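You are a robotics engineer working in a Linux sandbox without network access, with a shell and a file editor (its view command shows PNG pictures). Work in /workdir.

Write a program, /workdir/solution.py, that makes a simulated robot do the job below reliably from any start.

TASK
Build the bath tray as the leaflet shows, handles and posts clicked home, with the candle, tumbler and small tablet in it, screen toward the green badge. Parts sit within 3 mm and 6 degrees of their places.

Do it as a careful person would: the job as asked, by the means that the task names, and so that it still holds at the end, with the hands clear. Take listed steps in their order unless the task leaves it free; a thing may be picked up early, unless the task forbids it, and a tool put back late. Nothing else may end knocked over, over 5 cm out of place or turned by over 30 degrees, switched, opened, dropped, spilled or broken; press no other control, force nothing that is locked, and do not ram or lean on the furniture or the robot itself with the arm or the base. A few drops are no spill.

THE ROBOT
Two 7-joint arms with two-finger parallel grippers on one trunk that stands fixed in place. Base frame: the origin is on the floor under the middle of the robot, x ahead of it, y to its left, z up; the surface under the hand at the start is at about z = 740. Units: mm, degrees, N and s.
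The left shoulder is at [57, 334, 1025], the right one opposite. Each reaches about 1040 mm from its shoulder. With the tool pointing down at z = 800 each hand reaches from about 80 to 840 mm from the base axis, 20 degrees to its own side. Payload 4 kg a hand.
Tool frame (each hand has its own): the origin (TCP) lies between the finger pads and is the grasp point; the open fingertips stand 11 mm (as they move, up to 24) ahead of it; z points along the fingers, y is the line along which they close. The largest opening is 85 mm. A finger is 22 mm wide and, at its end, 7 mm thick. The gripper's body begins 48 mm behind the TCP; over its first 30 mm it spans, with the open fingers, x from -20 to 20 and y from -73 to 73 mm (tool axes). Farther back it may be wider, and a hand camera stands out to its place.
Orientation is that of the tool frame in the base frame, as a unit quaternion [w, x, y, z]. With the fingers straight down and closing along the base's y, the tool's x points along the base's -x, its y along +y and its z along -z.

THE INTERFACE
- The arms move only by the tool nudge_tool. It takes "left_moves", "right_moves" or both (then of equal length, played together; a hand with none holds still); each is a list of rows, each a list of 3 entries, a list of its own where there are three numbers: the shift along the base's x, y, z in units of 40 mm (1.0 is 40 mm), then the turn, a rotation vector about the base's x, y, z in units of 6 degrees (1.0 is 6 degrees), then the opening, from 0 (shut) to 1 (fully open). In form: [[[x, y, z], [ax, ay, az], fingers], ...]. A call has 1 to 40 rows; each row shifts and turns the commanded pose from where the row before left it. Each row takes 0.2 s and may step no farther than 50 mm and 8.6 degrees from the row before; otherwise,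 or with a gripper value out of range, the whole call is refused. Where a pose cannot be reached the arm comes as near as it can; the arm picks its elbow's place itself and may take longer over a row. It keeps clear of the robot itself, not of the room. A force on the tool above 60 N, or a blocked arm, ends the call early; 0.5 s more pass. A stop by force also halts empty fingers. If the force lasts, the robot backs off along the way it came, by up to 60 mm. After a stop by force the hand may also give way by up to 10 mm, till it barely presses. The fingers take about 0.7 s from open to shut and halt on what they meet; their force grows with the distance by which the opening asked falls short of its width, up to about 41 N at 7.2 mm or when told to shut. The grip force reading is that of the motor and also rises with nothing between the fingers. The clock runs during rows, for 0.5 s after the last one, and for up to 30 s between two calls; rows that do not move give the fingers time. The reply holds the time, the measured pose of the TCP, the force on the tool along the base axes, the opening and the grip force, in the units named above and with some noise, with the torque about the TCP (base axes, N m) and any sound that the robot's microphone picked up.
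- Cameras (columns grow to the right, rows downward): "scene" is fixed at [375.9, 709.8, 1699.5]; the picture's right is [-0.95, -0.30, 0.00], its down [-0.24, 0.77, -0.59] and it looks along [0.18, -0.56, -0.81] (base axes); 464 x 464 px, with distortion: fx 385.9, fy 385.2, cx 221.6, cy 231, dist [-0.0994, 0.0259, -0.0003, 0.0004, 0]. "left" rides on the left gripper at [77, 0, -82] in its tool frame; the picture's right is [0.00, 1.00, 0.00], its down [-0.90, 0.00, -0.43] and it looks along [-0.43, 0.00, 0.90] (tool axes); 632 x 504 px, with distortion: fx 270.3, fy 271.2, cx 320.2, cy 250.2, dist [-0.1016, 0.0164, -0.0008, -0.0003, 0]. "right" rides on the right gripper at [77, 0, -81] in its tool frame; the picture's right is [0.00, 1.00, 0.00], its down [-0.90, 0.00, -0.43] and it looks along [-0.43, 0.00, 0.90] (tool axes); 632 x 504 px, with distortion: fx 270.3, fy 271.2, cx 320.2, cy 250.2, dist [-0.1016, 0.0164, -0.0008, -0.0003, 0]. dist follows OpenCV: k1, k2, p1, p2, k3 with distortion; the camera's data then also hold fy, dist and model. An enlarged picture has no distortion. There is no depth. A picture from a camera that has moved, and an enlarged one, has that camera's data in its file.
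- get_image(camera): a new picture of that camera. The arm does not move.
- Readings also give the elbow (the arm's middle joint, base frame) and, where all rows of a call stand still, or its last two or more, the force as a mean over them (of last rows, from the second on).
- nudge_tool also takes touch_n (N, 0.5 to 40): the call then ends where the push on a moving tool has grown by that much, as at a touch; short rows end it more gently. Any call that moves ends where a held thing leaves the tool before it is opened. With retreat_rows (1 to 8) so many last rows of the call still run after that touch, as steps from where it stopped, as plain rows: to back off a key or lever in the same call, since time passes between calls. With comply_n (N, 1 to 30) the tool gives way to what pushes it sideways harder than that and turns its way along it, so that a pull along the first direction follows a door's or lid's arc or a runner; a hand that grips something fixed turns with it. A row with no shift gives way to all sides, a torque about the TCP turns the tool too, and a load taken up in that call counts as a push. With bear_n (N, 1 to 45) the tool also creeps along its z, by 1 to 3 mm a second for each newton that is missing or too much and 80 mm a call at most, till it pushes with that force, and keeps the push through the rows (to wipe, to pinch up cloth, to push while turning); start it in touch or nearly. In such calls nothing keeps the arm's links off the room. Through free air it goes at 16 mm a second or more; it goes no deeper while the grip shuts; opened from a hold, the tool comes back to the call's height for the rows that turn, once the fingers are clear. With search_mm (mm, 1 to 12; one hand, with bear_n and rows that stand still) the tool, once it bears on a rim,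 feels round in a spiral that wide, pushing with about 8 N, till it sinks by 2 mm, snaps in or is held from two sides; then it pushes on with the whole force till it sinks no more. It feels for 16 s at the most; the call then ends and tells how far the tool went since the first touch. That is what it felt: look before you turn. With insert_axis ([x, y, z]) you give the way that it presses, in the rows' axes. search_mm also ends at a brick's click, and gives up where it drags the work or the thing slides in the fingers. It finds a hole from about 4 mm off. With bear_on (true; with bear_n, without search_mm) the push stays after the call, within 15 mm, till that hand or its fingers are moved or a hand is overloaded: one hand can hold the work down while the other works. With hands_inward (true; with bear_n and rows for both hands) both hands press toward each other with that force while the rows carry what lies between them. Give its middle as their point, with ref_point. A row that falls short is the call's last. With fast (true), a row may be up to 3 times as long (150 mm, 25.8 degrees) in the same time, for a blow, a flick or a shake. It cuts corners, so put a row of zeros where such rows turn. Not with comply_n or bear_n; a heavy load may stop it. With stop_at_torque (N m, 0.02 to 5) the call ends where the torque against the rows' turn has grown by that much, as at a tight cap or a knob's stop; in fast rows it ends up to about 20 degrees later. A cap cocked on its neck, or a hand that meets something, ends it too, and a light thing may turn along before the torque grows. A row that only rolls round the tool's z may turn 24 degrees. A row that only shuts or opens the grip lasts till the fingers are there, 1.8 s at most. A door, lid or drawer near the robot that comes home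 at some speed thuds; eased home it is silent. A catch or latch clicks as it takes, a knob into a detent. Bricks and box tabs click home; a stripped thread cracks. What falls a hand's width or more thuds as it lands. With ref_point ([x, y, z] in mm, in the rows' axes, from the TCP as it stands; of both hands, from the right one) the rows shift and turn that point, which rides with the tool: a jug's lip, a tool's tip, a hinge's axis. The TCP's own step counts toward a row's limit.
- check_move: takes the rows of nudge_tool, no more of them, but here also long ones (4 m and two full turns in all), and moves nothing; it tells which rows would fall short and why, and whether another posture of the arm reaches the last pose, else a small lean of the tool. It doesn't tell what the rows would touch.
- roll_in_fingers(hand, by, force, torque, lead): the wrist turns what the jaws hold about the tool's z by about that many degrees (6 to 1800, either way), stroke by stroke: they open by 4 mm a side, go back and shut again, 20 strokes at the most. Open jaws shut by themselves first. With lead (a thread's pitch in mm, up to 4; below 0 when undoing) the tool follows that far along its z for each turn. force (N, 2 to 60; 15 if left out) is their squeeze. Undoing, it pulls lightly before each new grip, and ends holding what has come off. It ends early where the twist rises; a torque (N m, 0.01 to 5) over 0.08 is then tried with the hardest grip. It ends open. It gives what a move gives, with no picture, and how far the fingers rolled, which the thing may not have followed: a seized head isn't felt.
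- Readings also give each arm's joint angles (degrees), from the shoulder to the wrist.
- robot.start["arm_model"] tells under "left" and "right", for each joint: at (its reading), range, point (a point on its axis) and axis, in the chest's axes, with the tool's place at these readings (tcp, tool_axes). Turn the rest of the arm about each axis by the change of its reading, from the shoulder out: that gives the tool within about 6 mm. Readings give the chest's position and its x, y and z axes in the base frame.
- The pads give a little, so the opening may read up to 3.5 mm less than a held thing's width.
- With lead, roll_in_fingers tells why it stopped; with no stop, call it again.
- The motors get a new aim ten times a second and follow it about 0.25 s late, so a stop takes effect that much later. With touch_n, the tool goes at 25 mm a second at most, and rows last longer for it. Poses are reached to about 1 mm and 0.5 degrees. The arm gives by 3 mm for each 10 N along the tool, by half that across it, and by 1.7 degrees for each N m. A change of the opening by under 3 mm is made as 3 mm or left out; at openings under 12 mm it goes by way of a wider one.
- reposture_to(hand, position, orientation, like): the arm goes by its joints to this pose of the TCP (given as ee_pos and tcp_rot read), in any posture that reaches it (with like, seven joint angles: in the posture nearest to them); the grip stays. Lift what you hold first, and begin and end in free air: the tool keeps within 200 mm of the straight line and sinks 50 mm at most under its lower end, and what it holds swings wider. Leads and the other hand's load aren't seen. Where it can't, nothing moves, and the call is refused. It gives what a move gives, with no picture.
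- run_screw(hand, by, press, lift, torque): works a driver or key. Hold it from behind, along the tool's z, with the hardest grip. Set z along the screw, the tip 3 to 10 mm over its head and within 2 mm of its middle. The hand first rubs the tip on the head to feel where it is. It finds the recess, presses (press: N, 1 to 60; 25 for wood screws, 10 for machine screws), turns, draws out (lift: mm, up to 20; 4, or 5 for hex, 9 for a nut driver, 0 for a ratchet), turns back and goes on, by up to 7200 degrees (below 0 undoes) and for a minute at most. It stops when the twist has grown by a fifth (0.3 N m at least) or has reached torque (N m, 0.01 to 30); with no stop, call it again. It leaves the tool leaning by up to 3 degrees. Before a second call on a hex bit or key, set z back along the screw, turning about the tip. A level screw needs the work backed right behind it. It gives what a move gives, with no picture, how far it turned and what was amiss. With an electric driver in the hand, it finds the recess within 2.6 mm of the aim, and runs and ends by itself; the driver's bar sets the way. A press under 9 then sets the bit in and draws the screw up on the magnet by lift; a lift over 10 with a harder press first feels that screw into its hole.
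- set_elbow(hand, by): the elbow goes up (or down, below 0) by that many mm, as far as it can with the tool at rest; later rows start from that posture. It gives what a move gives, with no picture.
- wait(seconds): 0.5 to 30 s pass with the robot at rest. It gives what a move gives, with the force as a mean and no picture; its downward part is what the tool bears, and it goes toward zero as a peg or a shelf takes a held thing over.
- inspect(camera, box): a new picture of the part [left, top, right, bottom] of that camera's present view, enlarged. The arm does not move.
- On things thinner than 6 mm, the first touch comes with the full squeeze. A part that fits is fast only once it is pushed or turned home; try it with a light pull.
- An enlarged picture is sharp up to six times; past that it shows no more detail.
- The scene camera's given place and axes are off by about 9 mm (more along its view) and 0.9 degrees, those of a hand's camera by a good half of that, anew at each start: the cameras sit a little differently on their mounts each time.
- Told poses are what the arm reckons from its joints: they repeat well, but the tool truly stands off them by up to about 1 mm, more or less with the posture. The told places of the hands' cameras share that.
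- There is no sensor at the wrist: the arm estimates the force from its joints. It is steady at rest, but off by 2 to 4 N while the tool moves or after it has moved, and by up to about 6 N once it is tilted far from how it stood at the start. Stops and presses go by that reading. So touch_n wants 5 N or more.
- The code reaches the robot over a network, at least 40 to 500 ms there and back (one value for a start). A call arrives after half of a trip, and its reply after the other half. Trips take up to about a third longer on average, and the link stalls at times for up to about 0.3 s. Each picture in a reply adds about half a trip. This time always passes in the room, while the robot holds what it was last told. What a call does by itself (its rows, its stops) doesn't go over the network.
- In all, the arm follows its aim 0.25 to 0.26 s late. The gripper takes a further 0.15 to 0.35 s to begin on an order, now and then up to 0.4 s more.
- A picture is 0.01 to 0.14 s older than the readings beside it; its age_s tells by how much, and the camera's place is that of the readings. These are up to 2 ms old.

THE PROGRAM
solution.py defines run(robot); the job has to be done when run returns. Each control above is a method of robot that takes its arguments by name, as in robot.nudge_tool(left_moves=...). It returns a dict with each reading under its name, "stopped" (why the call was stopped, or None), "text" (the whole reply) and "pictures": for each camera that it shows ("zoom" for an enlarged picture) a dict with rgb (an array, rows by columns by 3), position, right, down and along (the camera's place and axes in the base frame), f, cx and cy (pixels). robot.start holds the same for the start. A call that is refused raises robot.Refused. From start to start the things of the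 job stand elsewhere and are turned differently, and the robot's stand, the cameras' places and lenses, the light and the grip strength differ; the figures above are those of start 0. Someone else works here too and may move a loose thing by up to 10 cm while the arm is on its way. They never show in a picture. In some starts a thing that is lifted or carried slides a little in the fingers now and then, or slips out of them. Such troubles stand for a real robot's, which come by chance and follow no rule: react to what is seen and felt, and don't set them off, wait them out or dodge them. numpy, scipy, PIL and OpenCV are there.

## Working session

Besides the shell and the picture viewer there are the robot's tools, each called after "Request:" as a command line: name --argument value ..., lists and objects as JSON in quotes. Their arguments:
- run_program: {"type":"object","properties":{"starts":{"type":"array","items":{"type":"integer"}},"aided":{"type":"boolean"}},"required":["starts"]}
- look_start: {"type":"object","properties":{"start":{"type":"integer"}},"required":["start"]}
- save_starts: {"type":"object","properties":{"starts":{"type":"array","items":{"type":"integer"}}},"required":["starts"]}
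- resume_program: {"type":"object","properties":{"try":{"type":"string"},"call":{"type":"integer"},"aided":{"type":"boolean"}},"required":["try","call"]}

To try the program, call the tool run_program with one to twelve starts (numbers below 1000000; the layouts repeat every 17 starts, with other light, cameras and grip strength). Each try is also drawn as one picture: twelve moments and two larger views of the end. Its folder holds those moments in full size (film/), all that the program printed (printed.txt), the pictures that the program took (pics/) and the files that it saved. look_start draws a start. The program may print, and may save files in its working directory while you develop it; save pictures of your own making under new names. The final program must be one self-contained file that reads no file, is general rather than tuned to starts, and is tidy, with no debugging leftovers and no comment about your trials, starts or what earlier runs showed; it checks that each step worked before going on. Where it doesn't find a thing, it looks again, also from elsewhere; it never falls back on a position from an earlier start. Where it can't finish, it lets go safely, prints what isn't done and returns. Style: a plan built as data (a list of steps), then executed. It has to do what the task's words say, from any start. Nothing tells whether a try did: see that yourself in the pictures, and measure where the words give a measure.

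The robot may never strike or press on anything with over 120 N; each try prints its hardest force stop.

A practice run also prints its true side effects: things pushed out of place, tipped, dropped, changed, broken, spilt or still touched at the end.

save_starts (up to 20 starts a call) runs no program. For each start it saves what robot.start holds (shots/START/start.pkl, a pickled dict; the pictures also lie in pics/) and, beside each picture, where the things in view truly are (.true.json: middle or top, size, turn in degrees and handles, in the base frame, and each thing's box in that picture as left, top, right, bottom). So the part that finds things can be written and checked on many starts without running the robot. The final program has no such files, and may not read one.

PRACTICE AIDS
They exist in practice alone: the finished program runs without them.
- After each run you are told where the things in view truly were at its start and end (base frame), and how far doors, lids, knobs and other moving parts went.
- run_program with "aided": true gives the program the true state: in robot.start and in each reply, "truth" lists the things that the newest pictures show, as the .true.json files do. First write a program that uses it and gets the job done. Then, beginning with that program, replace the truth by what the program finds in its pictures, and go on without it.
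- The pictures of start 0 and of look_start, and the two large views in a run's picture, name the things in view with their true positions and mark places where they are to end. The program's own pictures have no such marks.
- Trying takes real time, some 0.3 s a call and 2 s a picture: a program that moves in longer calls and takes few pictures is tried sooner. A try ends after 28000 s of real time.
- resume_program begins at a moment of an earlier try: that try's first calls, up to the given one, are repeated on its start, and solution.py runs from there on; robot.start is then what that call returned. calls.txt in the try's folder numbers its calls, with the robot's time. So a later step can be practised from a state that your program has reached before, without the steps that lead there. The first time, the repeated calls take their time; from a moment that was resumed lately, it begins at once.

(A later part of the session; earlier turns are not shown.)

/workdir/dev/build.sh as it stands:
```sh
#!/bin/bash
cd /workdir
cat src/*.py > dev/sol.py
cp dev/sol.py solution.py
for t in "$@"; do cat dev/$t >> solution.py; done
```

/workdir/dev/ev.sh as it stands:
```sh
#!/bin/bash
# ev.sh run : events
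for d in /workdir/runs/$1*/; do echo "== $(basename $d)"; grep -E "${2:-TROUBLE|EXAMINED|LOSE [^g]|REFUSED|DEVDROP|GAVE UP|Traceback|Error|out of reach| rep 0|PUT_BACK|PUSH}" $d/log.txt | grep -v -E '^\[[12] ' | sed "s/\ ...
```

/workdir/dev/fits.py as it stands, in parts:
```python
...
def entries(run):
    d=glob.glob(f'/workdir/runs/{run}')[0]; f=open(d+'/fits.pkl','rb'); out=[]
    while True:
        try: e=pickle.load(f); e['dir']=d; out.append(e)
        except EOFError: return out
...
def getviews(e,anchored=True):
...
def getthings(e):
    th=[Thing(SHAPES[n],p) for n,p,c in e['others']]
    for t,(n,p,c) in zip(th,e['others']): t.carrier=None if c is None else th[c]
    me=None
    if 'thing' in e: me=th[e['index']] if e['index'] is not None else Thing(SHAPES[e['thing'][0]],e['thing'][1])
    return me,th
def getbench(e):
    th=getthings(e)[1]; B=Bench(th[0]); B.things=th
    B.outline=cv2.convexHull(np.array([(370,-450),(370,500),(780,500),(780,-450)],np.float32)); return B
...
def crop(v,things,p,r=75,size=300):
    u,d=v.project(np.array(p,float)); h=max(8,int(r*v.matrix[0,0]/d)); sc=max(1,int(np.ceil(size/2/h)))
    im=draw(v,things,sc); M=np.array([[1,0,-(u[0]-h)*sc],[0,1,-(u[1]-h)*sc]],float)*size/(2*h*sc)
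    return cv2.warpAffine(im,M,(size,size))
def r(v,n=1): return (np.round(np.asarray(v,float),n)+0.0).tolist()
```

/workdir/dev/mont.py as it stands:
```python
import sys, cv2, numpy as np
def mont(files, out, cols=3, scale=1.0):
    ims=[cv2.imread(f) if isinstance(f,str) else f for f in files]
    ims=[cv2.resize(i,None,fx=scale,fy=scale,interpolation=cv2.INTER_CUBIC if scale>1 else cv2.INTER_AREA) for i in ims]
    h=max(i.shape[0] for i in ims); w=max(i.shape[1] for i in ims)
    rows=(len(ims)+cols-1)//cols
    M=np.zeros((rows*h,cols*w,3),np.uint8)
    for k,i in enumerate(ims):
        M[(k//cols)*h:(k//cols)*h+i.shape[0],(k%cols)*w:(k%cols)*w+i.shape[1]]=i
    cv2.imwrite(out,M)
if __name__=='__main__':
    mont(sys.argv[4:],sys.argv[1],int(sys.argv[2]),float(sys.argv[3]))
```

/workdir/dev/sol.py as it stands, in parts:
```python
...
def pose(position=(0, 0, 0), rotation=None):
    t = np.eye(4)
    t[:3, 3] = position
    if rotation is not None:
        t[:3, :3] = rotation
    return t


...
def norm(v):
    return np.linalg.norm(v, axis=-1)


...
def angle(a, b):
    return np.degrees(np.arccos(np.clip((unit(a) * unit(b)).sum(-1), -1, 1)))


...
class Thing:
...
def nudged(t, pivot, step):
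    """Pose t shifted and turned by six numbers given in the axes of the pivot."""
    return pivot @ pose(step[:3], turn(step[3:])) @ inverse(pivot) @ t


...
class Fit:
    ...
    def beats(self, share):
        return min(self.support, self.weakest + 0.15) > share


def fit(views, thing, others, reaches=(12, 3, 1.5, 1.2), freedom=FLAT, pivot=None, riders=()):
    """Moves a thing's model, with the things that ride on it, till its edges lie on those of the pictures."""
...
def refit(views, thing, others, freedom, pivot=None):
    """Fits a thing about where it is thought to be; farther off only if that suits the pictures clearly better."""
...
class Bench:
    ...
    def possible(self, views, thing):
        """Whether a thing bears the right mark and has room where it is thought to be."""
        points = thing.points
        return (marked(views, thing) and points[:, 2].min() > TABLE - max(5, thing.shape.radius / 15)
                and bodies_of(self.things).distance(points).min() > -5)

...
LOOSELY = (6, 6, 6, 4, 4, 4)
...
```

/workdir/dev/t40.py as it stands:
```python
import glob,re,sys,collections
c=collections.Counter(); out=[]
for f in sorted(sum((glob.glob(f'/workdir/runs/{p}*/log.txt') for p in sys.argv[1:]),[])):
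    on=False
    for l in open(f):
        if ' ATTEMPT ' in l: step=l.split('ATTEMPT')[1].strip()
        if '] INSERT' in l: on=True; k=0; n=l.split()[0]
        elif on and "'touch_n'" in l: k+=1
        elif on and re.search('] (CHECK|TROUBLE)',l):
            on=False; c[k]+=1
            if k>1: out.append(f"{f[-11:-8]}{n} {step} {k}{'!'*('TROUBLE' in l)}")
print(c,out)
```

Request:
run_program --starts '[276,277,281,284]' --aided true

```text
start 276: the simulator could not run this start; take another

start 277: the program ran to its end; ended at 2620 s after 1320 calls; force stops 0; side effects: none; picture: runs/022_start277/film.png
truly, at the start (base frame, mm): bath tray frame middle [536.0, 160.0, 759.0], turned -92.0 degrees; peg slat middle [467.0, 553.0, 751.0], turned -2.0 degrees; plain slat middle [477.0, -258.0, 747.0], turned 0.0 degrees; socket slat middle [559.0, 607.0, 755.0], turned -20.0 degrees; plain slat middle [395.0, 572.0, 747.0], turned 4.0 degrees; socket slat middle [879.0, -213.0, 755.0], turned 158.0 degrees; plain slat middle [711.0, 552.0, 747.0], turned -19.0 degrees; peg slat middle [367.0, -347.0, 751.0], turned -10.0 degrees; back bar middle [754.0, -248.0, 747.0], turned -118.0 degrees; grooved ledge middle [625.0, -346.0, 750.0], turned -84.0 degrees; votive dish middle [358.0, 271.0, 753.0], turned -4.0 degrees; tumbler holder middle [377.0, 90.0, 754.0], turned -115.0 degrees; votive candle middle [731.0, 348.0, 763.0], turned 98.0 degrees; tumbler middle [687.0, 99.0, 784.0], turned 158.0 degrees; small tablet middle [776.0, 21.0, 814.0], turned -84.0 degrees; tray handle middle [330.0, 515.0, 751.0], turned 4.0 degrees
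truly, at the end (base frame, mm): bath tray frame middle [537.0, 160.0, 759.0], turned -92.0 degrees; peg slat middle [528.0, -38.0, 779.0], turned -92.0 degrees; plain slat middle [532.0, 28.0, 775.0], turned -93.0 degrees; socket slat middle [541.0, 225.0, 783.0], turned -92.0 degrees; plain slat middle [543.0, 291.0, 775.0], turned -92.0 degrees; socket slat middle [535.0, 94.0, 783.0], turned -92.0 degrees; plain slat middle [537.0, 160.0, 775.0], turned -92.0 degrees; peg slat middle [547.0, 358.0, 779.0], turned -92.0 degrees; back bar middle [556.0, 160.0, 859.0], turned -98.0 degrees; grooved ledge middle [513.0, 160.0, 792.0], turned 88.0 degrees; votive dish middle [547.0, 357.0, 794.0], turned -9.0 degrees; tumbler holder middle [528.0, -38.0, 795.0], turned -151.0 degrees; votive candle middle [547.0, 356.0, 818.0], turned 96.0 degrees; tumbler middle [527.0, -38.0, 839.0], turned -122.0 degrees; small tablet middle [538.0, 161.0, 857.0], turned -91.0 degrees; tray handle middle [526.0, -102.0, 785.0], turned 88.0 degrees
GAVE UP post (right): it is nowhere to be seen
GAVE UP back bar (middle): it does not sit in its place
The bath tray is built.

start 281: the program ran to its end; ended at 4593 s after 2016 calls; force stops 0; side effects: none; picture: runs/022_start281/film.png
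truly, at the start (base frame, mm): bath tray frame middle [559.0, -50.0, 759.0], turned -90.0 degrees; peg slat middle [464.0, 356.0, 751.0], turned -176.0 degrees; plain slat middle [476.0, -451.0, 747.0], turned -3.0 degrees; socket slat middle [728.0, 335.0, 755.0], turned -18.0 degrees; plain slat middle [384.0, 332.0, 747.0], turned 4.0 degrees; socket slat middle [591.0, -484.0, 755.0], turned 0.0 degrees; plain slat middle [591.0, 411.0, 747.0], turned 35.0 degrees; peg slat middle [398.0, -547.0, 751.0], turned -179.0 degrees; back bar middle [698.0, -499.0, 747.0], turned -62.0 degrees; grooved ledge middle [810.0, -294.0, 750.0], turned -94.0 degrees; votive dish middle [402.0, 12.0, 753.0], turned 105.0 degrees; tumbler holder middle [388.0, -100.0, 754.0], turned -138.0 degrees; votive candle middle [699.0, 86.0, 763.0], turned -130.0 degrees; tumbler middle [764.0, 181.0, 784.0], turned 48.0 degrees; small tablet middle [699.0, -227.0, 814.0], turned -86.0 degrees; tray handle middle [401.0, 133.0, 751.0], turned 178.0 degrees
truly, at the end (base frame, mm): bath tray frame middle [563.0, -51.0, 759.0], turned -90.0 degrees; peg slat middle [564.0, 147.0, 779.0], turned -90.0 degrees; plain slat middle [564.0, -183.0, 775.0], turned 90.0 degrees; socket slat middle [563.0, 16.0, 783.0], turned -90.0 degrees; plain slat middle [563.0, -51.0, 775.0], turned -90.0 degrees; socket slat middle [564.0, -117.0, 783.0], turned -90.0 degrees; plain slat middle [564.0, 81.0, 775.0], turned 90.0 degrees; peg slat middle [562.0, -249.0, 779.0], turned -90.0 degrees; back bar middle [593.0, -53.0, 859.0], turned 86.0 degrees; votive dish middle [564.0, 146.0, 795.0], turned 132.0 degrees; tumbler holder middle [562.0, -249.0, 796.0], turned -178.0 degrees; votive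 candle middle [565.0, 145.0, 818.0], turned -111.0 degrees; tumbler middle [561.0, -250.0, 839.0], turned 90.0 degrees; small tablet middle [385.0, 53.0, 753.0], turned -83.0 degrees; tray handle middle [563.0, -313.0, 785.0], turned 90.0 degrees; tray handle middle [564.0, 211.0, 785.0], turned 90.0 degrees
GAVE UP post (left): it does not go into its seat
GAVE UP grooved ledge (middle): no grip suits it as it lies
GAVE UP back bar (middle): it is nowhere to be seen
GAVE UP tablet (middle): it does not sit in its place
The bath tray is built.

start 284: the program ran to its end; ended at 1993 s after 1068 calls; force stops 0; side effects: none; picture: runs/022_start284/film.png
truly, at the start (base frame, mm): bath tray frame middle [543.0, 130.0, 759.0], turned -90.0 degrees; peg slat middle [461.0, 604.0, 751.0], turned 10.0 degrees; plain slat middle [481.0, -258.0, 747.0], turned 1.0 degrees; socket slat middle [588.0, 552.0, 755.0], turned -4.0 degrees; plain slat middle [362.0, 636.0, 747.0], turned 1.0 degrees; socket slat middle [556.0, -263.0, 755.0], turned 0.0 degrees; plain slat middle [717.0, 630.0, 747.0], turned 51.0 degrees; peg slat middle [397.0, -236.0, 751.0], turned -2.0 degrees; back bar middle [825.0, -213.0, 747.0], turned 153.0 degrees; grooved ledge middle [642.0, -296.0, 750.0], turned -87.0 degrees; votive dish middle [370.0, 197.0, 753.0], turned 54.0 degrees; tumbler holder middle [365.0, 84.0, 754.0], turned 46.0 degrees; votive candle middle [677.0, 286.0, 763.0], turned 111.0 degrees; tumbler middle [717.0, 415.0, 784.0], turned 115.0 degrees; small tablet middle [701.0, -31.0, 814.0], turned -93.0 degrees; tray handle middle [362.0, 359.0, 757.0], turned -16.0 degrees
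truly, at the end (base frame, mm): bath tray frame middle [548.0, 128.0, 759.0], turned -89.0 degrees; peg slat middle [545.0, 326.0, 779.0], turned -89.0 degrees; plain slat middle [551.0, -4.0, 775.0], turned -89.0 degrees; socket slat middle [546.0, 194.0, 783.0], turned -89.0 degrees; plain slat middle [546.0, 260.0, 775.0], turned -89.0 degrees; socket slat middle [549.0, 62.0, 783.0], turned -89.0 degrees; plain slat middle [548.0, 128.0, 775.0], turned 91.0 degrees; peg slat middle [551.0, -69.0, 779.0], turned -89.0 degrees; back bar middle [564.0, 131.0, 856.0], turned 83.0 degrees; grooved ledge middle [522.0, 128.0, 792.0], turned -89.0 degrees; votive dish middle [545.0, 327.0, 794.0], turned -75.0 degrees; tumbler holder middle [550.0, -69.0, 795.0], turned 19.0 degrees; votive candle middle [546.0, 327.0, 818.0], turned 122.0 degrees; tumbler middle [550.0, -70.0, 839.0], turned -83.0 degrees; small tablet middle [547.0, 134.0, 857.0], turned -88.0 degrees; tray handle middle [543.0, 390.0, 785.0], turned -89.0 degrees
GAVE UP post (right): no grip suits it as it lies
GAVE UP back bar (middle): it does not sit in its place
The bath tray is built.
```

```bash
cd /workdir/dev; ./build.sh t_log.py; python3 t40.py 022 | cut -c1-900; ls ../runs/022_start276 | head -3; for s in 277 281 284; do ./ev.sh 022_start$s "TROUBLE|EXAMINED (post|groo|tabl)|REFUSED|DEVDROP (post|groo|tabl)|PICK [a-z]* post|GAVE UP|Traceback|Error|out of reach|PUSH" 105 | grep -v -E "insert it slipped|PUSH" | uniq -f2 | head -32; done
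```

```text
Counter({1: 58, 0: 32, 3: 10, 2: 3, 5: 3, 4: 1}) ['276[59 socket slat (left) 3', '276[165 plain slat (left) 3', '277[61 socket slat (left) 3', '277[284 peg slat (right) 4', '277[374 handle (right) 3', '277[1221 tablet (middle) 2', '281[59 socket slat (left) 3', '281[164 plain slat (left) 3', '281[302 handle (right) 3', '281[363 handle (left) 3', '281[771 post (left) 5!', '281[1614 votive dish (left) 3', '284[60 socket slat (left) 3', '284[146 plain slat (middle) 2', '284[322 handle (right) 5', '284[489 grooved ledge (middle) 2', '284[871 candle (left) 5']
f034_slat.jpg
f053_slat.jpg
f055_slat.jpg
== 022_start277
[190 368] TROUBLE pick things are no longer where they were
[337 646] TROUBLE hand_over it slipped out of the fingers
[463 888] PICK left post at [700,278,794] site (0,0,66) tilt 0 tip 0 gap 10 cost 0.0 to [565,225,783]
[470 899] DEVDROP post
[493 952] EXAMINED post kept [630,333,790] tilt 89 flip [1,1,1]
[493 952] PICK left post at [630,333,790] site (0,0,66) tilt 45 tip 0 gap 10 cost 5.3 to [565,226,783]
[524 1008] PICK left post at [702,217,794] site (0,0,66) tilt 0 tip 0 gap 10 cost 0.0 to [559,94,783]
[531 1019] DEVDROP post
[555 1074] EXAMINED post DROPPED [577,56,781] tilt 90 flip [1,1,1]
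[583 1149] EXAMINED post DROPPED [607,137,897] tilt 0 flip [1,1,1]
[720 1517] TROUBLE attempt Traceback (most recent call last):
[720 1517] GAVE UP post (right): it is nowhere to be seen
[726 1530] DEVDROP grooved ledge
[741 1570] EXAMINED grooved ledge kept [607,-308,750] tilt 0 flip [1,1,1]
[832 1743] TROUBLE check it does not sit in its place
[1011 2024] GAVE UP back bar (middle): it does not sit in its place
[1218 2419] DEVDROP tablet
[1272 2515] TROUBLE check it does not sit in its place
== 022_start281
[268 506] TROUBLE hand_over it slipped out of the fingers
[401 727] PICK right post at [695,-13,794] site (0,0,66) tilt 15 tip 0 gap 10 cost 1.3 to [588,14,783]
[409 743] DEVDROP post
[433 798] EXAMINED post DROPPED [706,-39,809] tilt 57 flip [1,1,1]
[446 832] EXAMINED post DROPPED [682,-219,803] tilt 169 flip [1,1,1]
[490 946] EXAMINED post DROPPED [692,-296,790] tilt 66 flip [1,1,1]
[498 963] PICK right post at [710,-71,794] site (0,0,66) tilt 0 tip 0 gap 10 cost 1.1 to [587,16,783]
[504 977] TROUBLE pick the fingers met something on their way to it
[512 990] PICK left post at [693,-13,794] site (0,0,66) tilt 15 tip 0 gap 10 cost 1.3 to [588,15,783]
[521 1012] TROUBLE pick the fingers did not close on it
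[527 1022] PICK left post at [693,-14,794] site (0,0,66) tilt 15 tip 0 gap 10 cost 1.3 to [587,14,783]
[535 1037] TROUBLE pick the fingers did not close on it
[541 1047] PICK right post at [693,-14,794] site (0,0,66) tilt 15 tip 0 gap 10 cost 1.3 to [587,14,783]
[545 1058] TROUBLE pick things are no longer where they were
[603 1209] EXAMINED post DROPPED [695,-13,794] tilt 0 flip [1,1,1]
[611 1225] EXAMINED post DROPPED [686,-294,773] tilt 90 flip [1,1,1]
[624 1257] EXAMINED post DROPPED [266,548,756] tilt 89 flip [1,1,1]
[635 1284] EXAMINED post DROPPED [485,-754,786] tilt 1 flip [1,1,1]
[641 1300] EXAMINED post DROPPED [264,-539,746] tilt 90 flip [1,1,1]
[641 1300] PICK right post at [712,-70,794] site (0,0,66) tilt 0 tip 0 gap 10 cost 1.2 to [587,16,783]
[648 1315] TROUBLE pick the fingers met something on their way to it
[656 1328] PICK right post at [693,-14,794] site (0,0,66) tilt 15 tip 0 gap 10 cost 1.4 to [588,15,783]
[659 1335] TROUBLE pick things are no longer where they were
[679 1386] EXAMINED post DROPPED [692,-52,770] tilt 98 flip [1,1,1]
[685 1398] EXAMINED post DROPPED [694,-29,814] tilt 6 flip [1,1,1]
[729 1514] EXAMINED post DROPPED [696,-14,794] tilt 0 flip [1,1,1]
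[737 1530] EXAMINED post DROPPED [700,-304,810] tilt 73 flip [1,1,1]
[750 1562] EXAMINED post DROPPED [266,547,757] tilt 89 flip [1,1,1]
[764 1597] EXAMINED post DROPPED [264,-540,742] tilt 90 flip [1,1,1]
[764 1597] PICK right post at [712,-71,794] site (0,0,66) tilt 0 tip 0 gap 10 cost 1.2 to [587,15,783]
[807 1658] TROUBLE insert it does not go into its seat
== 022_start284
[241 437] TROUBLE pick things are no longer where they were
[287 522] TROUBLE hand_over it slipped out of the fingers
[406 720] PICK left post at [696,206,794] site (0,0,66) tilt 0 tip 0 gap 10 cost 0.0 to [569,193,783]
[439 760] PICK left post at [681,148,794] site (0,0,66) tilt 0 tip 0 gap 10 cost 0.0 to [571,62,783]
[446 770] DEVDROP post
[461 804] EXAMINED post kept [587,102,778] tilt 91 flip [1,1,1]
[461 804] TROUBLE push no grip suits it as it lies
[461 804] GAVE UP post (right): no grip suits it as it lies
[468 850] DEVDROP grooved ledge
[483 886] EXAMINED grooved ledge kept [636,-241,752] tilt 0 flip [1,1,1]
[521 940] TROUBLE pick it slipped out of the fingers
[588 1058] TROUBLE check it does not sit in its place
[590 1066] TROUBLE pick things are no longer where they were
[608 1111] EXAMINED post kept [589,100,783] tilt 89 flip [-1,1,-1]
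[638 1161] TROUBLE check it does not sit in its place
[726 1283] GAVE UP back bar (middle): it does not sit in its place
[853 1542] TROUBLE pick things are no longer where they were
[939 1696] TROUBLE insert the tray is no longer where it was
[994 1807] DEVDROP tablet
[997 1811] TROUBLE pick it slipped out of the fingers
[1011 1852] EXAMINED tablet kept [685,-43,816] tilt 0 flip [1,1,1]
```

```bash
cd /workdir/dev; cat > t41.py <<'E'
from fits import *
rows=[]
for a in sys.argv[1:]:
    run,n=a.split(':'); e=[e for e in entries(run) if e['n']==int(n) and e['who']!='stock'][-1]
    vs=getviews(e); me,th=getthings(e); t=Thing(me.shape,e['result']); f=refit(vs,me,th,*e['args']); print(a,e['who'],r([f.support,f.weakest,f.count],2))
    rows.append(np.hstack([crop(v,[t],t.middle,r=me.shape.radius*1.35,size=230) for v in (vs*3)[:3]]))
if len(rows)%2: rows.append(rows[0]*0)
cv2.imwrite('m.png',np.vstack([np.hstack(rows[k:k+2]) for k in range(0,len(rows),2)]))
E
python3 t41.py 022_start277:555 022_start281:433 022_start281:679 022_start281:685 022_start284:461 022_start277:493; grep -E "^\[(49[89]|50[0-4]|51[2-9]) " ../runs/022_start281/log.txt | grep -E "fit|touch" | sed 's/\.0\([],]\)/\1/g; s/, /,/g' | cut -c1-150
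```

```text
022_start277:555 examine [0.49, 0.39, 281.0]
022_start281:433 examine [0.62, 0.43, 255.0]
022_start281:679 examine [0.43, 0.39, 262.0]
022_start281:685 examine [0.3, 0.22, 300.0]
022_start284:461 examine [0.63, 0.53, 201.0]
022_start277:493 examine [0.93, 0.86, 276.0]
[500 972]   fit confirm post block 1 sup 0.72 n 125 weak 0.52 d [0.1,0.3,0.1] r [0,-0,0.4] at [702.9,-41.4,751.1]
[501 972]   fit confirm post 2 sup 0.95 n 170 weak 0.87 d [1.3,-6.1,1.3] r [5.3,4.1,0.2] at [711.1,-76.9,795.1]
[503 976]   . r nud 8 {'touch_n': 10} [711.1,-72.8,840] F [-1,-1,1] w 34.8 stopped in row 8 (right hand): the force on the tool changed by as much as 
[515 1002]   fit confirm post block 1 sup 0.55 n 112 weak 0.44 d [0.9,-0.4,0] r [0,-0,0.1] at [702.4,-42.6,751]
[516 1002]   fit confirm post 2 sup 0.59 n 176 weak 0.36 d [14.6,6.1,-0.2] r [0.4,1.5,-0.1] at [709,-7.1,793.6]
[518 1006]   . l nud 8 {'touch_n': 10} [707.6,-6.3,825.3] F [1,-1,-1] w 34.4  
```

View /workdir/dev/m.png

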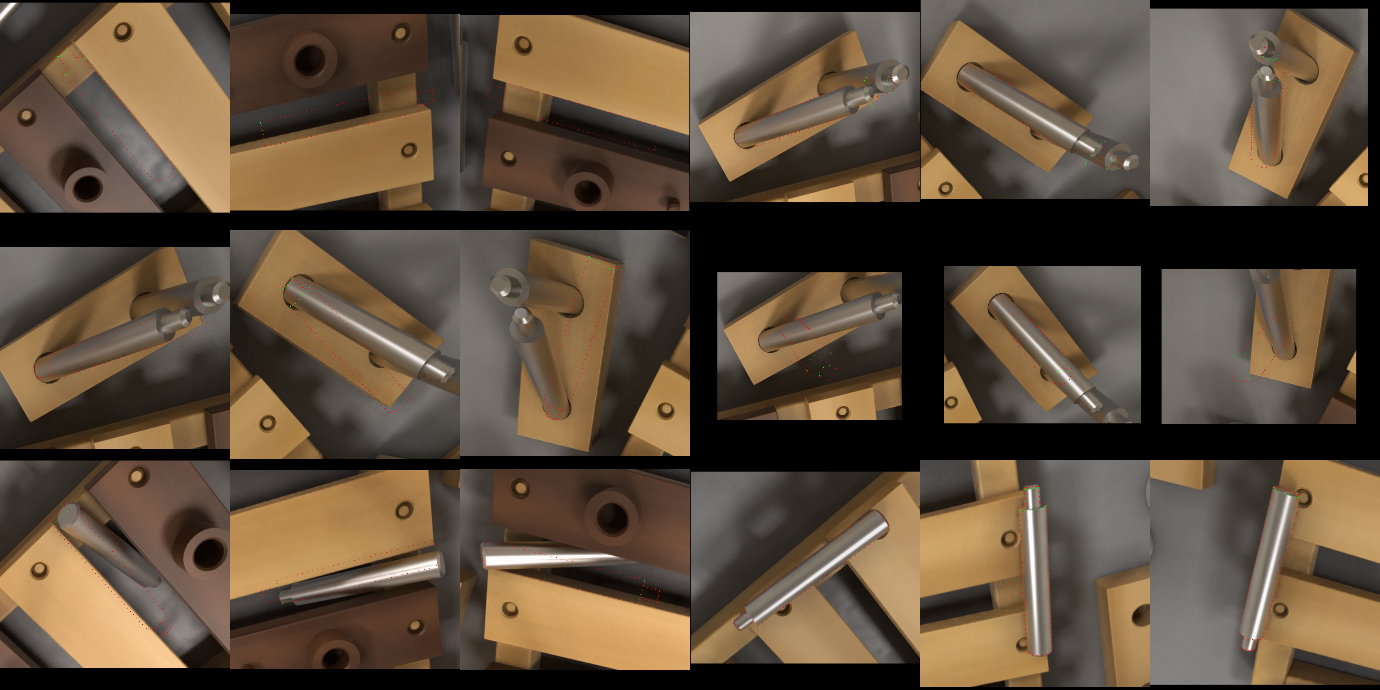

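```bash
cd /workdir/dev; cat > t42.py <<'E'
from fits import *
import time
def close_fit(views,thing,others):
    best=refit(views,thing,others,LOOSELY); chance=np.random.default_rng(0); k=0
    for k in range(16):
        if best.beats(0.85) or best.support<0.35: break
        base=Thing(thing.shape,best.pose)
        guess=Thing(thing.shape,nudged(best.pose,pose(base.middle),chance.normal(size=6)*(5,5,10,14,14,6)))
        f=fit(views,guess,others,(16,8,3,1.5,1.2),(10,10,10,12,12,10))
        if f.support>best.support and f.count>best.count/2: best=f
    return best,k
for run in sys.argv[1:]:
    for e in entries(run):
        if e['who']!='examine': continue
        vs=getviews(e); me,th=getthings(e); f0=refit(vs,me,th,LOOSELY)
        if f0.beats(0.85) or f0.support<0.35: continue
        t0=time.time(); f,k=close_fit(vs,me,th); t=Thing(me.shape,f.pose); B=getbench(e)
        print(run[-3:],e['n'],me.shape.name.split()[-1],f'{f0.support:.2f}/{f0.weakest:.2f}>{f.support:.2f}/{f.weakest:.2f} n{f.count} d{norm(t.middle-me.middle):.0f} t{angle(f0.pose[:3,2],Z):.0f}>{angle(f.pose[:3,2],Z):.0f} k{k} {time.time()-t0:.0f}s','' if B.possible(vs,t) else 'IMP',f"E{norm(t.middle-e['truth']['centre']):.0f}" if e['truth'] else '',flush=True)
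E
export OMP_NUM_THREADS=1 OPENBLAS_NUM_THREADS=1; (timeout 570 python3 t42.py 022_start281 022_start277 > o1.txt 2>&1 & timeout 570 python3 t42.py 022_start284 021_start256 021_start257 021_start268 > o2.txt 2>&1; wait); cat o1.txt o2.txt;  ./ev.sh 022_start281 "TROUBLE|EXAMINED (groo|tabl)|PICK [a-z]* groo|GAVE UP|PUSH" 105 | awk -F'[[ ]' '$2>807 && $2<1100' | uniq -f2 | head -12
```

```text
281 53 slat 0.83/0.80>0.83/0.80 n732 d0 t2>2 k15 2s  E1
281 213 slat 0.75/0.68>0.76/0.70 n640 d1 t1>1 k15 1s  E1
281 433 post 0.62/0.43>0.95/0.91 n234 d15 t49>42 k1 0s IMP 
281 446 post 0.53/0.23>0.62/0.38 n200 d18 t166>168 k15 1s  
281 611 post 0.68/0.38>0.74/0.49 n109 d14 t80>86 k15 1s  
281 624 post 0.41/0.19>0.55/0.44 n178 d49 t88>90 k15 1s  
281 635 post 0.51/0.34>0.56/0.34 n170 d35 t6>3 k15 1s  
281 641 post 0.41/0.26>0.41/0.27 n261 d30 t93>93 k15 1s  
281 679 post 0.43/0.39>0.66/0.39 n197 d25 t94>137 k15 1s IMP 
281 737 post 0.47/0.25>0.86/0.46 n81 d53 t69>90 k15 1s  
281 824 post 0.67/0.53>0.86/0.78 n240 d6 t91>91 k10 1s  
281 1111 bar 0.44/0.17>0.56/0.17 n534 d12 t108>79 k15 1s  E406
281 1119 bar 0.39/0.16>0.44/0.23 n541 d18 t73>100 k15 1s IMP E382
281 1127 bar 0.40/0.18>0.41/0.31 n541 d25 t163>162 k15 1s IMP E361
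281 1140 bar 0.42/0.15>0.56/0.26 n532 d25 t72>100 k15 1s IMP E395
281 1146 bar 0.45/0.21>0.55/0.10 n541 d12 t108>80 k15 1s  E298
281 1152 bar 0.39/0.11>0.42/0.26 n541 d28 t72>72 k15 1s IMP E330
281 1178 bar 0.50/0.13>0.72/0.44 n235 d61 t96>82 k15 1s  E217
281 1193 bar 0.42/0.16>0.42/0.19 n534 d8 t108>108 k15 1s  E609
281 1209 bar 0.44/0.17>0.52/0.34 n457 d27 t72>101 k15 1s  E506
281 1225 bar 0.43/0.26>0.59/0.32 n541 d13 t108>80 k15 1s IMP E598
281 1240 bar 0.42/0.17>0.44/0.28 n541 d29 t108>108 k15 1s IMP E544
281 1253 bar 0.39/0.25>0.40/0.26 n541 d26 t108>80 k15 1s  E597
281 1259 bar 0.41/0.13>0.46/0.19 n541 d18 t108>108 k15 1s  E622
281 1269 bar 0.37/0.23>0.43/0.28 n523 d31 t72>100 k15 1s  E574
281 1293 bar 0.41/0.20>0.43/0.23 n534 d13 t108>108 k15 1s  E378
281 1301 bar 0.45/0.21>0.62/0.38 n541 d19 t108>80 k15 1s IMP E419
281 1307 bar 0.45/0.24>0.54/0.34 n528 d29 t108>81 k15 1s  E358
281 1328 bar 0.43/0.19>0.59/0.36 n541 d31 t72>100 k15 1s IMP E408
281 1334 bar 0.43/0.21>0.62/0.34 n534 d31 t72>101 k15 1s IMP E323
281 1340 bar 0.46/0.21>0.60/0.22 n534 d13 t108>80 k15 1s IMP E327
281 1362 bar 0.43/0.20>0.53/0.17 n533 d16 t108>80 k15 1s IMP E476
281 1368 bar 0.42/0.11>0.44/0.35 n541 d25 t72>72 k15 1s IMP E500
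281 1374 bar 0.43/0.16>0.59/0.25 n541 d14 t72>101 k15 1s IMP E372
281 1388 bar 0.43/0.10>0.75/0.33 n133 d47 t65>22 k15 1s IMP E240
281 1402 bar 0.39/0.22>0.41/0.24 n534 d9 t72>72 k15 1s  E604
281 1410 bar 0.41/0.17>0.59/0.28 n534 d28 t108>79 k15 1s  E505
281 1440 bar 0.43/0.16>0.61/0.35 n534 d11 t108>79 k15 1s IMP E387
281 1446 bar 0.43/0.19>0.46/0.27 n541 d34 t72>72 k15 1s IMP E407
281 1454 bar 0.41/0.20>0.41/0.20 n534 d1 t108>108 k15 1s  E354
281 1475 bar 0.42/0.13>0.43/0.34 n541 d27 t108>108 k15 1s IMP E418
281 1481 bar 0.40/0.22>0.45/0.25 n541 d27 t108>80 k15 1s  E293
281 1487 bar 0.44/0.14>0.54/0.26 n541 d19 t108>80 k15 1s IMP E328
281 1508 bar 0.43/0.21>0.51/0.28 n534 d21 t108>80 k15 1s  E477
281 1516 bar 0.42/0.25>0.42/0.15 n541 d10 t72>72 k15 1s  E588
281 1530 bar 0.64/0.19>0.81/0.36 n120 d37 t101>103 k15 1s  E218
281 1608 dish 0.82/0.71>0.82/0.71 n204 d1 t179>179 k15 1s  E2
281 1664 candle 0.69/0.63>0.71/0.67 n261 d1 t120>120 k15 1s  E2
281 1772 tablet 0.78/0.57>0.79/0.56 n770 d3 t16>17 k15 2s  E2
281 1823 tablet 0.78/0.60>0.82/0.73 n541 d1 t71>72 k15 1s  E1
281 1895 post 0.42/0.32>0.61/0.40 n159 d30 t177>177 k15 1s  
281 1931 tablet 0.80/0.72>0.80/0.73 n541 d2 t85>85 k15 1s  E0
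281 1948 tablet 0.80/0.75>0.80/0.76 n541 d1 t94>94 k15 1s  E2
281 1968 tablet 0.77/0.72>0.89/0.85 n541 d2 t86>84 k1 0s  E1
281 1987 tablet 0.82/0.75>0.82/0.75 n541 d1 t86>86 k15 1s  E2
281 2007 tablet 0.72/0.63>0.82/0.81 n541 d2 t86>86 k15 1s  E2
277 555 post 0.49/0.39>0.49/0.34 n240 d2 t90>90 k15 1s  
277 583 post 0.35/0.29>0.47/0.34 n244 d32 t7>65 k15 1s  
277 784 bar 0.91/0.69>0.91/0.69 n461 d1 t91>91 k15 1s  E1
284 461 post 0.63/0.53>0.72/0.51 n258 d6 t91>95 k15 1s  
284 608 post 0.77/0.67>0.81/0.70 n168 d9 t91>92 k15 1s  
284 803 dish 0.83/0.76>0.87/0.85 n208 d1 t96>94 k4 0s  E2
284 851 candle 0.61/0.57>0.65/0.56 n298 d1 t69>69 k15 1s  E2
284 865 candle 0.66/0.53>0.67/0.55 n297 d0 t70>71 k15 1s  E2
284 931 tumbler 0.73/0.65>0.85/0.82 n368 d0 t88>88 k15 1s  E1
284 1011 tablet 0.78/0.57>0.78/0.57 n768 d0 t0>0 k15 1s  E1
256 377 handle 0.63/0.30>0.69/0.47 n255 d14 t0>5 k15 1s  E163
256 383 handle 0.74/0.67>0.82/0.77 n536 d1 t92>93 k15 2s  E2
256 406 handle 0.78/0.71>0.79/0.74 n553 d1 t180>180 k15 1s  E2
256 534 post 0.78/0.70>0.83/0.81 n268 d3 t89>83 k15 1s IMP 
256 674 ledge 0.76/0.72>0.76/0.72 n858 d1 t0>0 k15 2s  E0
256 738 bar 0.82/0.79>0.85/0.83 n541 d1 t1>1 k15 1s  E2
256 929 dish 0.80/0.74>0.84/0.78 n266 d1 t84>85 k15 1s  E2
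256 979 candle 0.69/0.64>0.71/0.63 n300 d1 t90>90 k15 1s  E1
257 487 post 0.60/0.43>0.87/0.67 n234 d38 t87>90 k15 1s  
257 500 post 0.83/0.82>0.83/0.82 n262 d1 t90>90 k15 1s  
257 582 ledge 0.88/0.48>0.90/0.68 n644 d1 t90>91 k15 1s  E1
257 601 ledge 0.80/0.59>0.81/0.62 n699 d1 t89>89 k15 1s  E1
257 618 ledge 0.90/0.50>0.90/0.50 n644 d1 t90>90 k15 1s  E1
257 637 ledge 0.76/0.51>0.76/0.49 n699 d2 t89>89 k15 1s  E1
257 654 ledge 0.89/0.55>0.90/0.58 n644 d1 t90>91 k15 1s  E1
257 673 ledge 0.81/0.53>0.82/0.59 n698 d1 t90>90 k15 1s  E1
257 784 dish 0.82/0.78>0.89/0.87 n302 d1 t0>1 k2 0s  E2
257 829 candle 0.79/0.72>0.80/0.74 n285 d1 t89>89 k15 1s  E2
268 190 slat 0.73/0.66>0.82/0.75 n594 d1 t1>3 k15 1s  E1
268 262 handle 0.77/0.70>0.85/0.81 n543 d1 t92>93 k10 1s  E1
268 640 holder 0.82/0.78>0.83/0.80 n246 d1 t180>180 k15 1s  E2
268 704 dish 0.73/0.64>0.79/0.72 n206 d1 t180>179 k15 1s  
268 765 candle 0.67/0.50>0.69/0.60 n301 d2 t89>89 k15 1s  E3
268 850 tumbler 0.79/0.71>0.87/0.82 n366 d1 t88>88 k12 1s  E0
268 1018 bar 0.41/0.15>0.54/0.31 n541 d23 t108>78 k15 1s IMP E318
268 1025 bar 0.44/0.19>0.59/0.30 n534 d12 t108>80 k15 1s IMP E376
268 1031 bar 0.40/0.20>0.54/0.24 n523 d34 t72>100 k15 1s  E429
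268 1059 bar 0.42/0.12>0.50/0.21 n534 d7 t72>99 k15 1s  E268
268 1066 bar 0.47/0.37>0.47/0.37 n541 d21 t163>163 k15 1s IMP E408
[810 1663] TROUBLE set_down it slipped out of the fingers
[869 1788] PICK right grooved ledge at [810,-294,750] site (40,0,10.0) tilt 7 tip 7 gap 2.5 cost 5.3 to [
[878 1804] TROUBLE insert it slipped out of the fingers
[890 1836] EXAMINED grooved ledge kept [806,-294,753] tilt 89 flip [1,1,1]
[890 1836] PUSH 
[907 1881] EXAMINED grooved ledge kept [805,-250,753] tilt 90 flip [1,1,1]
[907 1881] PUSH 
[907 1881] TROUBLE push no grip suits it as it lies
[907 1881] PUSH 
[907 1881] TROUBLE push no grip suits it as it lies
[907 1881] PUSH 
[907 1881] TROUBLE push no grip suits it as it lies
```

```bash
cd /workdir && wc -l src/*.py && ls dev && ls runs | tail -20
```

```text
    81 src/a_geom.py
   234 src/b_shapes.py
   405 src/c_vision.py
   200 src/d_arm.py
   206 src/e_bench.py
   334 src/f_grips.py
    48 src/g_plan.py
   567 src/h_build.py
  2075 total
all11.sh
all13.sh
base.py
bench_0.pkl
bench_1.pkl
bench_10.pkl
bench_11.pkl
bench_12.pkl
bench_13.pkl
bench_14.pkl
bench_2.pkl
bench_3.pkl
bench_4.pkl
bench_5.pkl
bench_6.pkl
bench_7.pkl
bench_8.pkl
bench_9.pkl
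build.sh
cal.py
cal_3.pkl
cal_35.pkl
cal_51.pkl
cal_53.pkl
cal_55.pkl
cal_56.pkl
cal_57.pkl
cal_58.pkl
cal_60.pkl
cal_61.pkl
cal_62.pkl
cal_63.pkl
cal_64.pkl
cal_65.pkl
cal_8.pkl
data.py
e1.py
e2.py
e3.py
e4.py
e5.py
e6.py
ed.py
ev.sh
fits.py
good_020.py
kin.py
m.png
m2.png
m51.py
mont.py
o1.txt
o2.txt
rec.py
rect.py
replay.py
s1.pkl
s2.pkl
sec.sh
sol.py
t1.py
t10.py
t11.py
t12.py
t13.py
t2.py
t20.py
t21.py
t22.py
t23.py
t24.py
t25.py
t26.py
t27.py
t28.py
t29.py
t3.py
t30.py
t31.py
t32.py
t33.py
t34.py
t35.py
t36.py
t37.py
t38.py
t39.py
t4.py
t40.py
t41.py
t42.py
t5.py
t6.py
t7.py
t8.py
t9.py
t_bias.py
t_drop.py
t_log.py
t_measure.py
t_survey.py
vz.py
019_start228
019_start229
019_start230
019_start231
019_start232
019_start239
020_start233
020_start234
020_start235
020_start236
020_start237
020_start248
021_start256
021_start257
021_start260
021_start268
022_start276
022_start277
022_start281
022_start284
```

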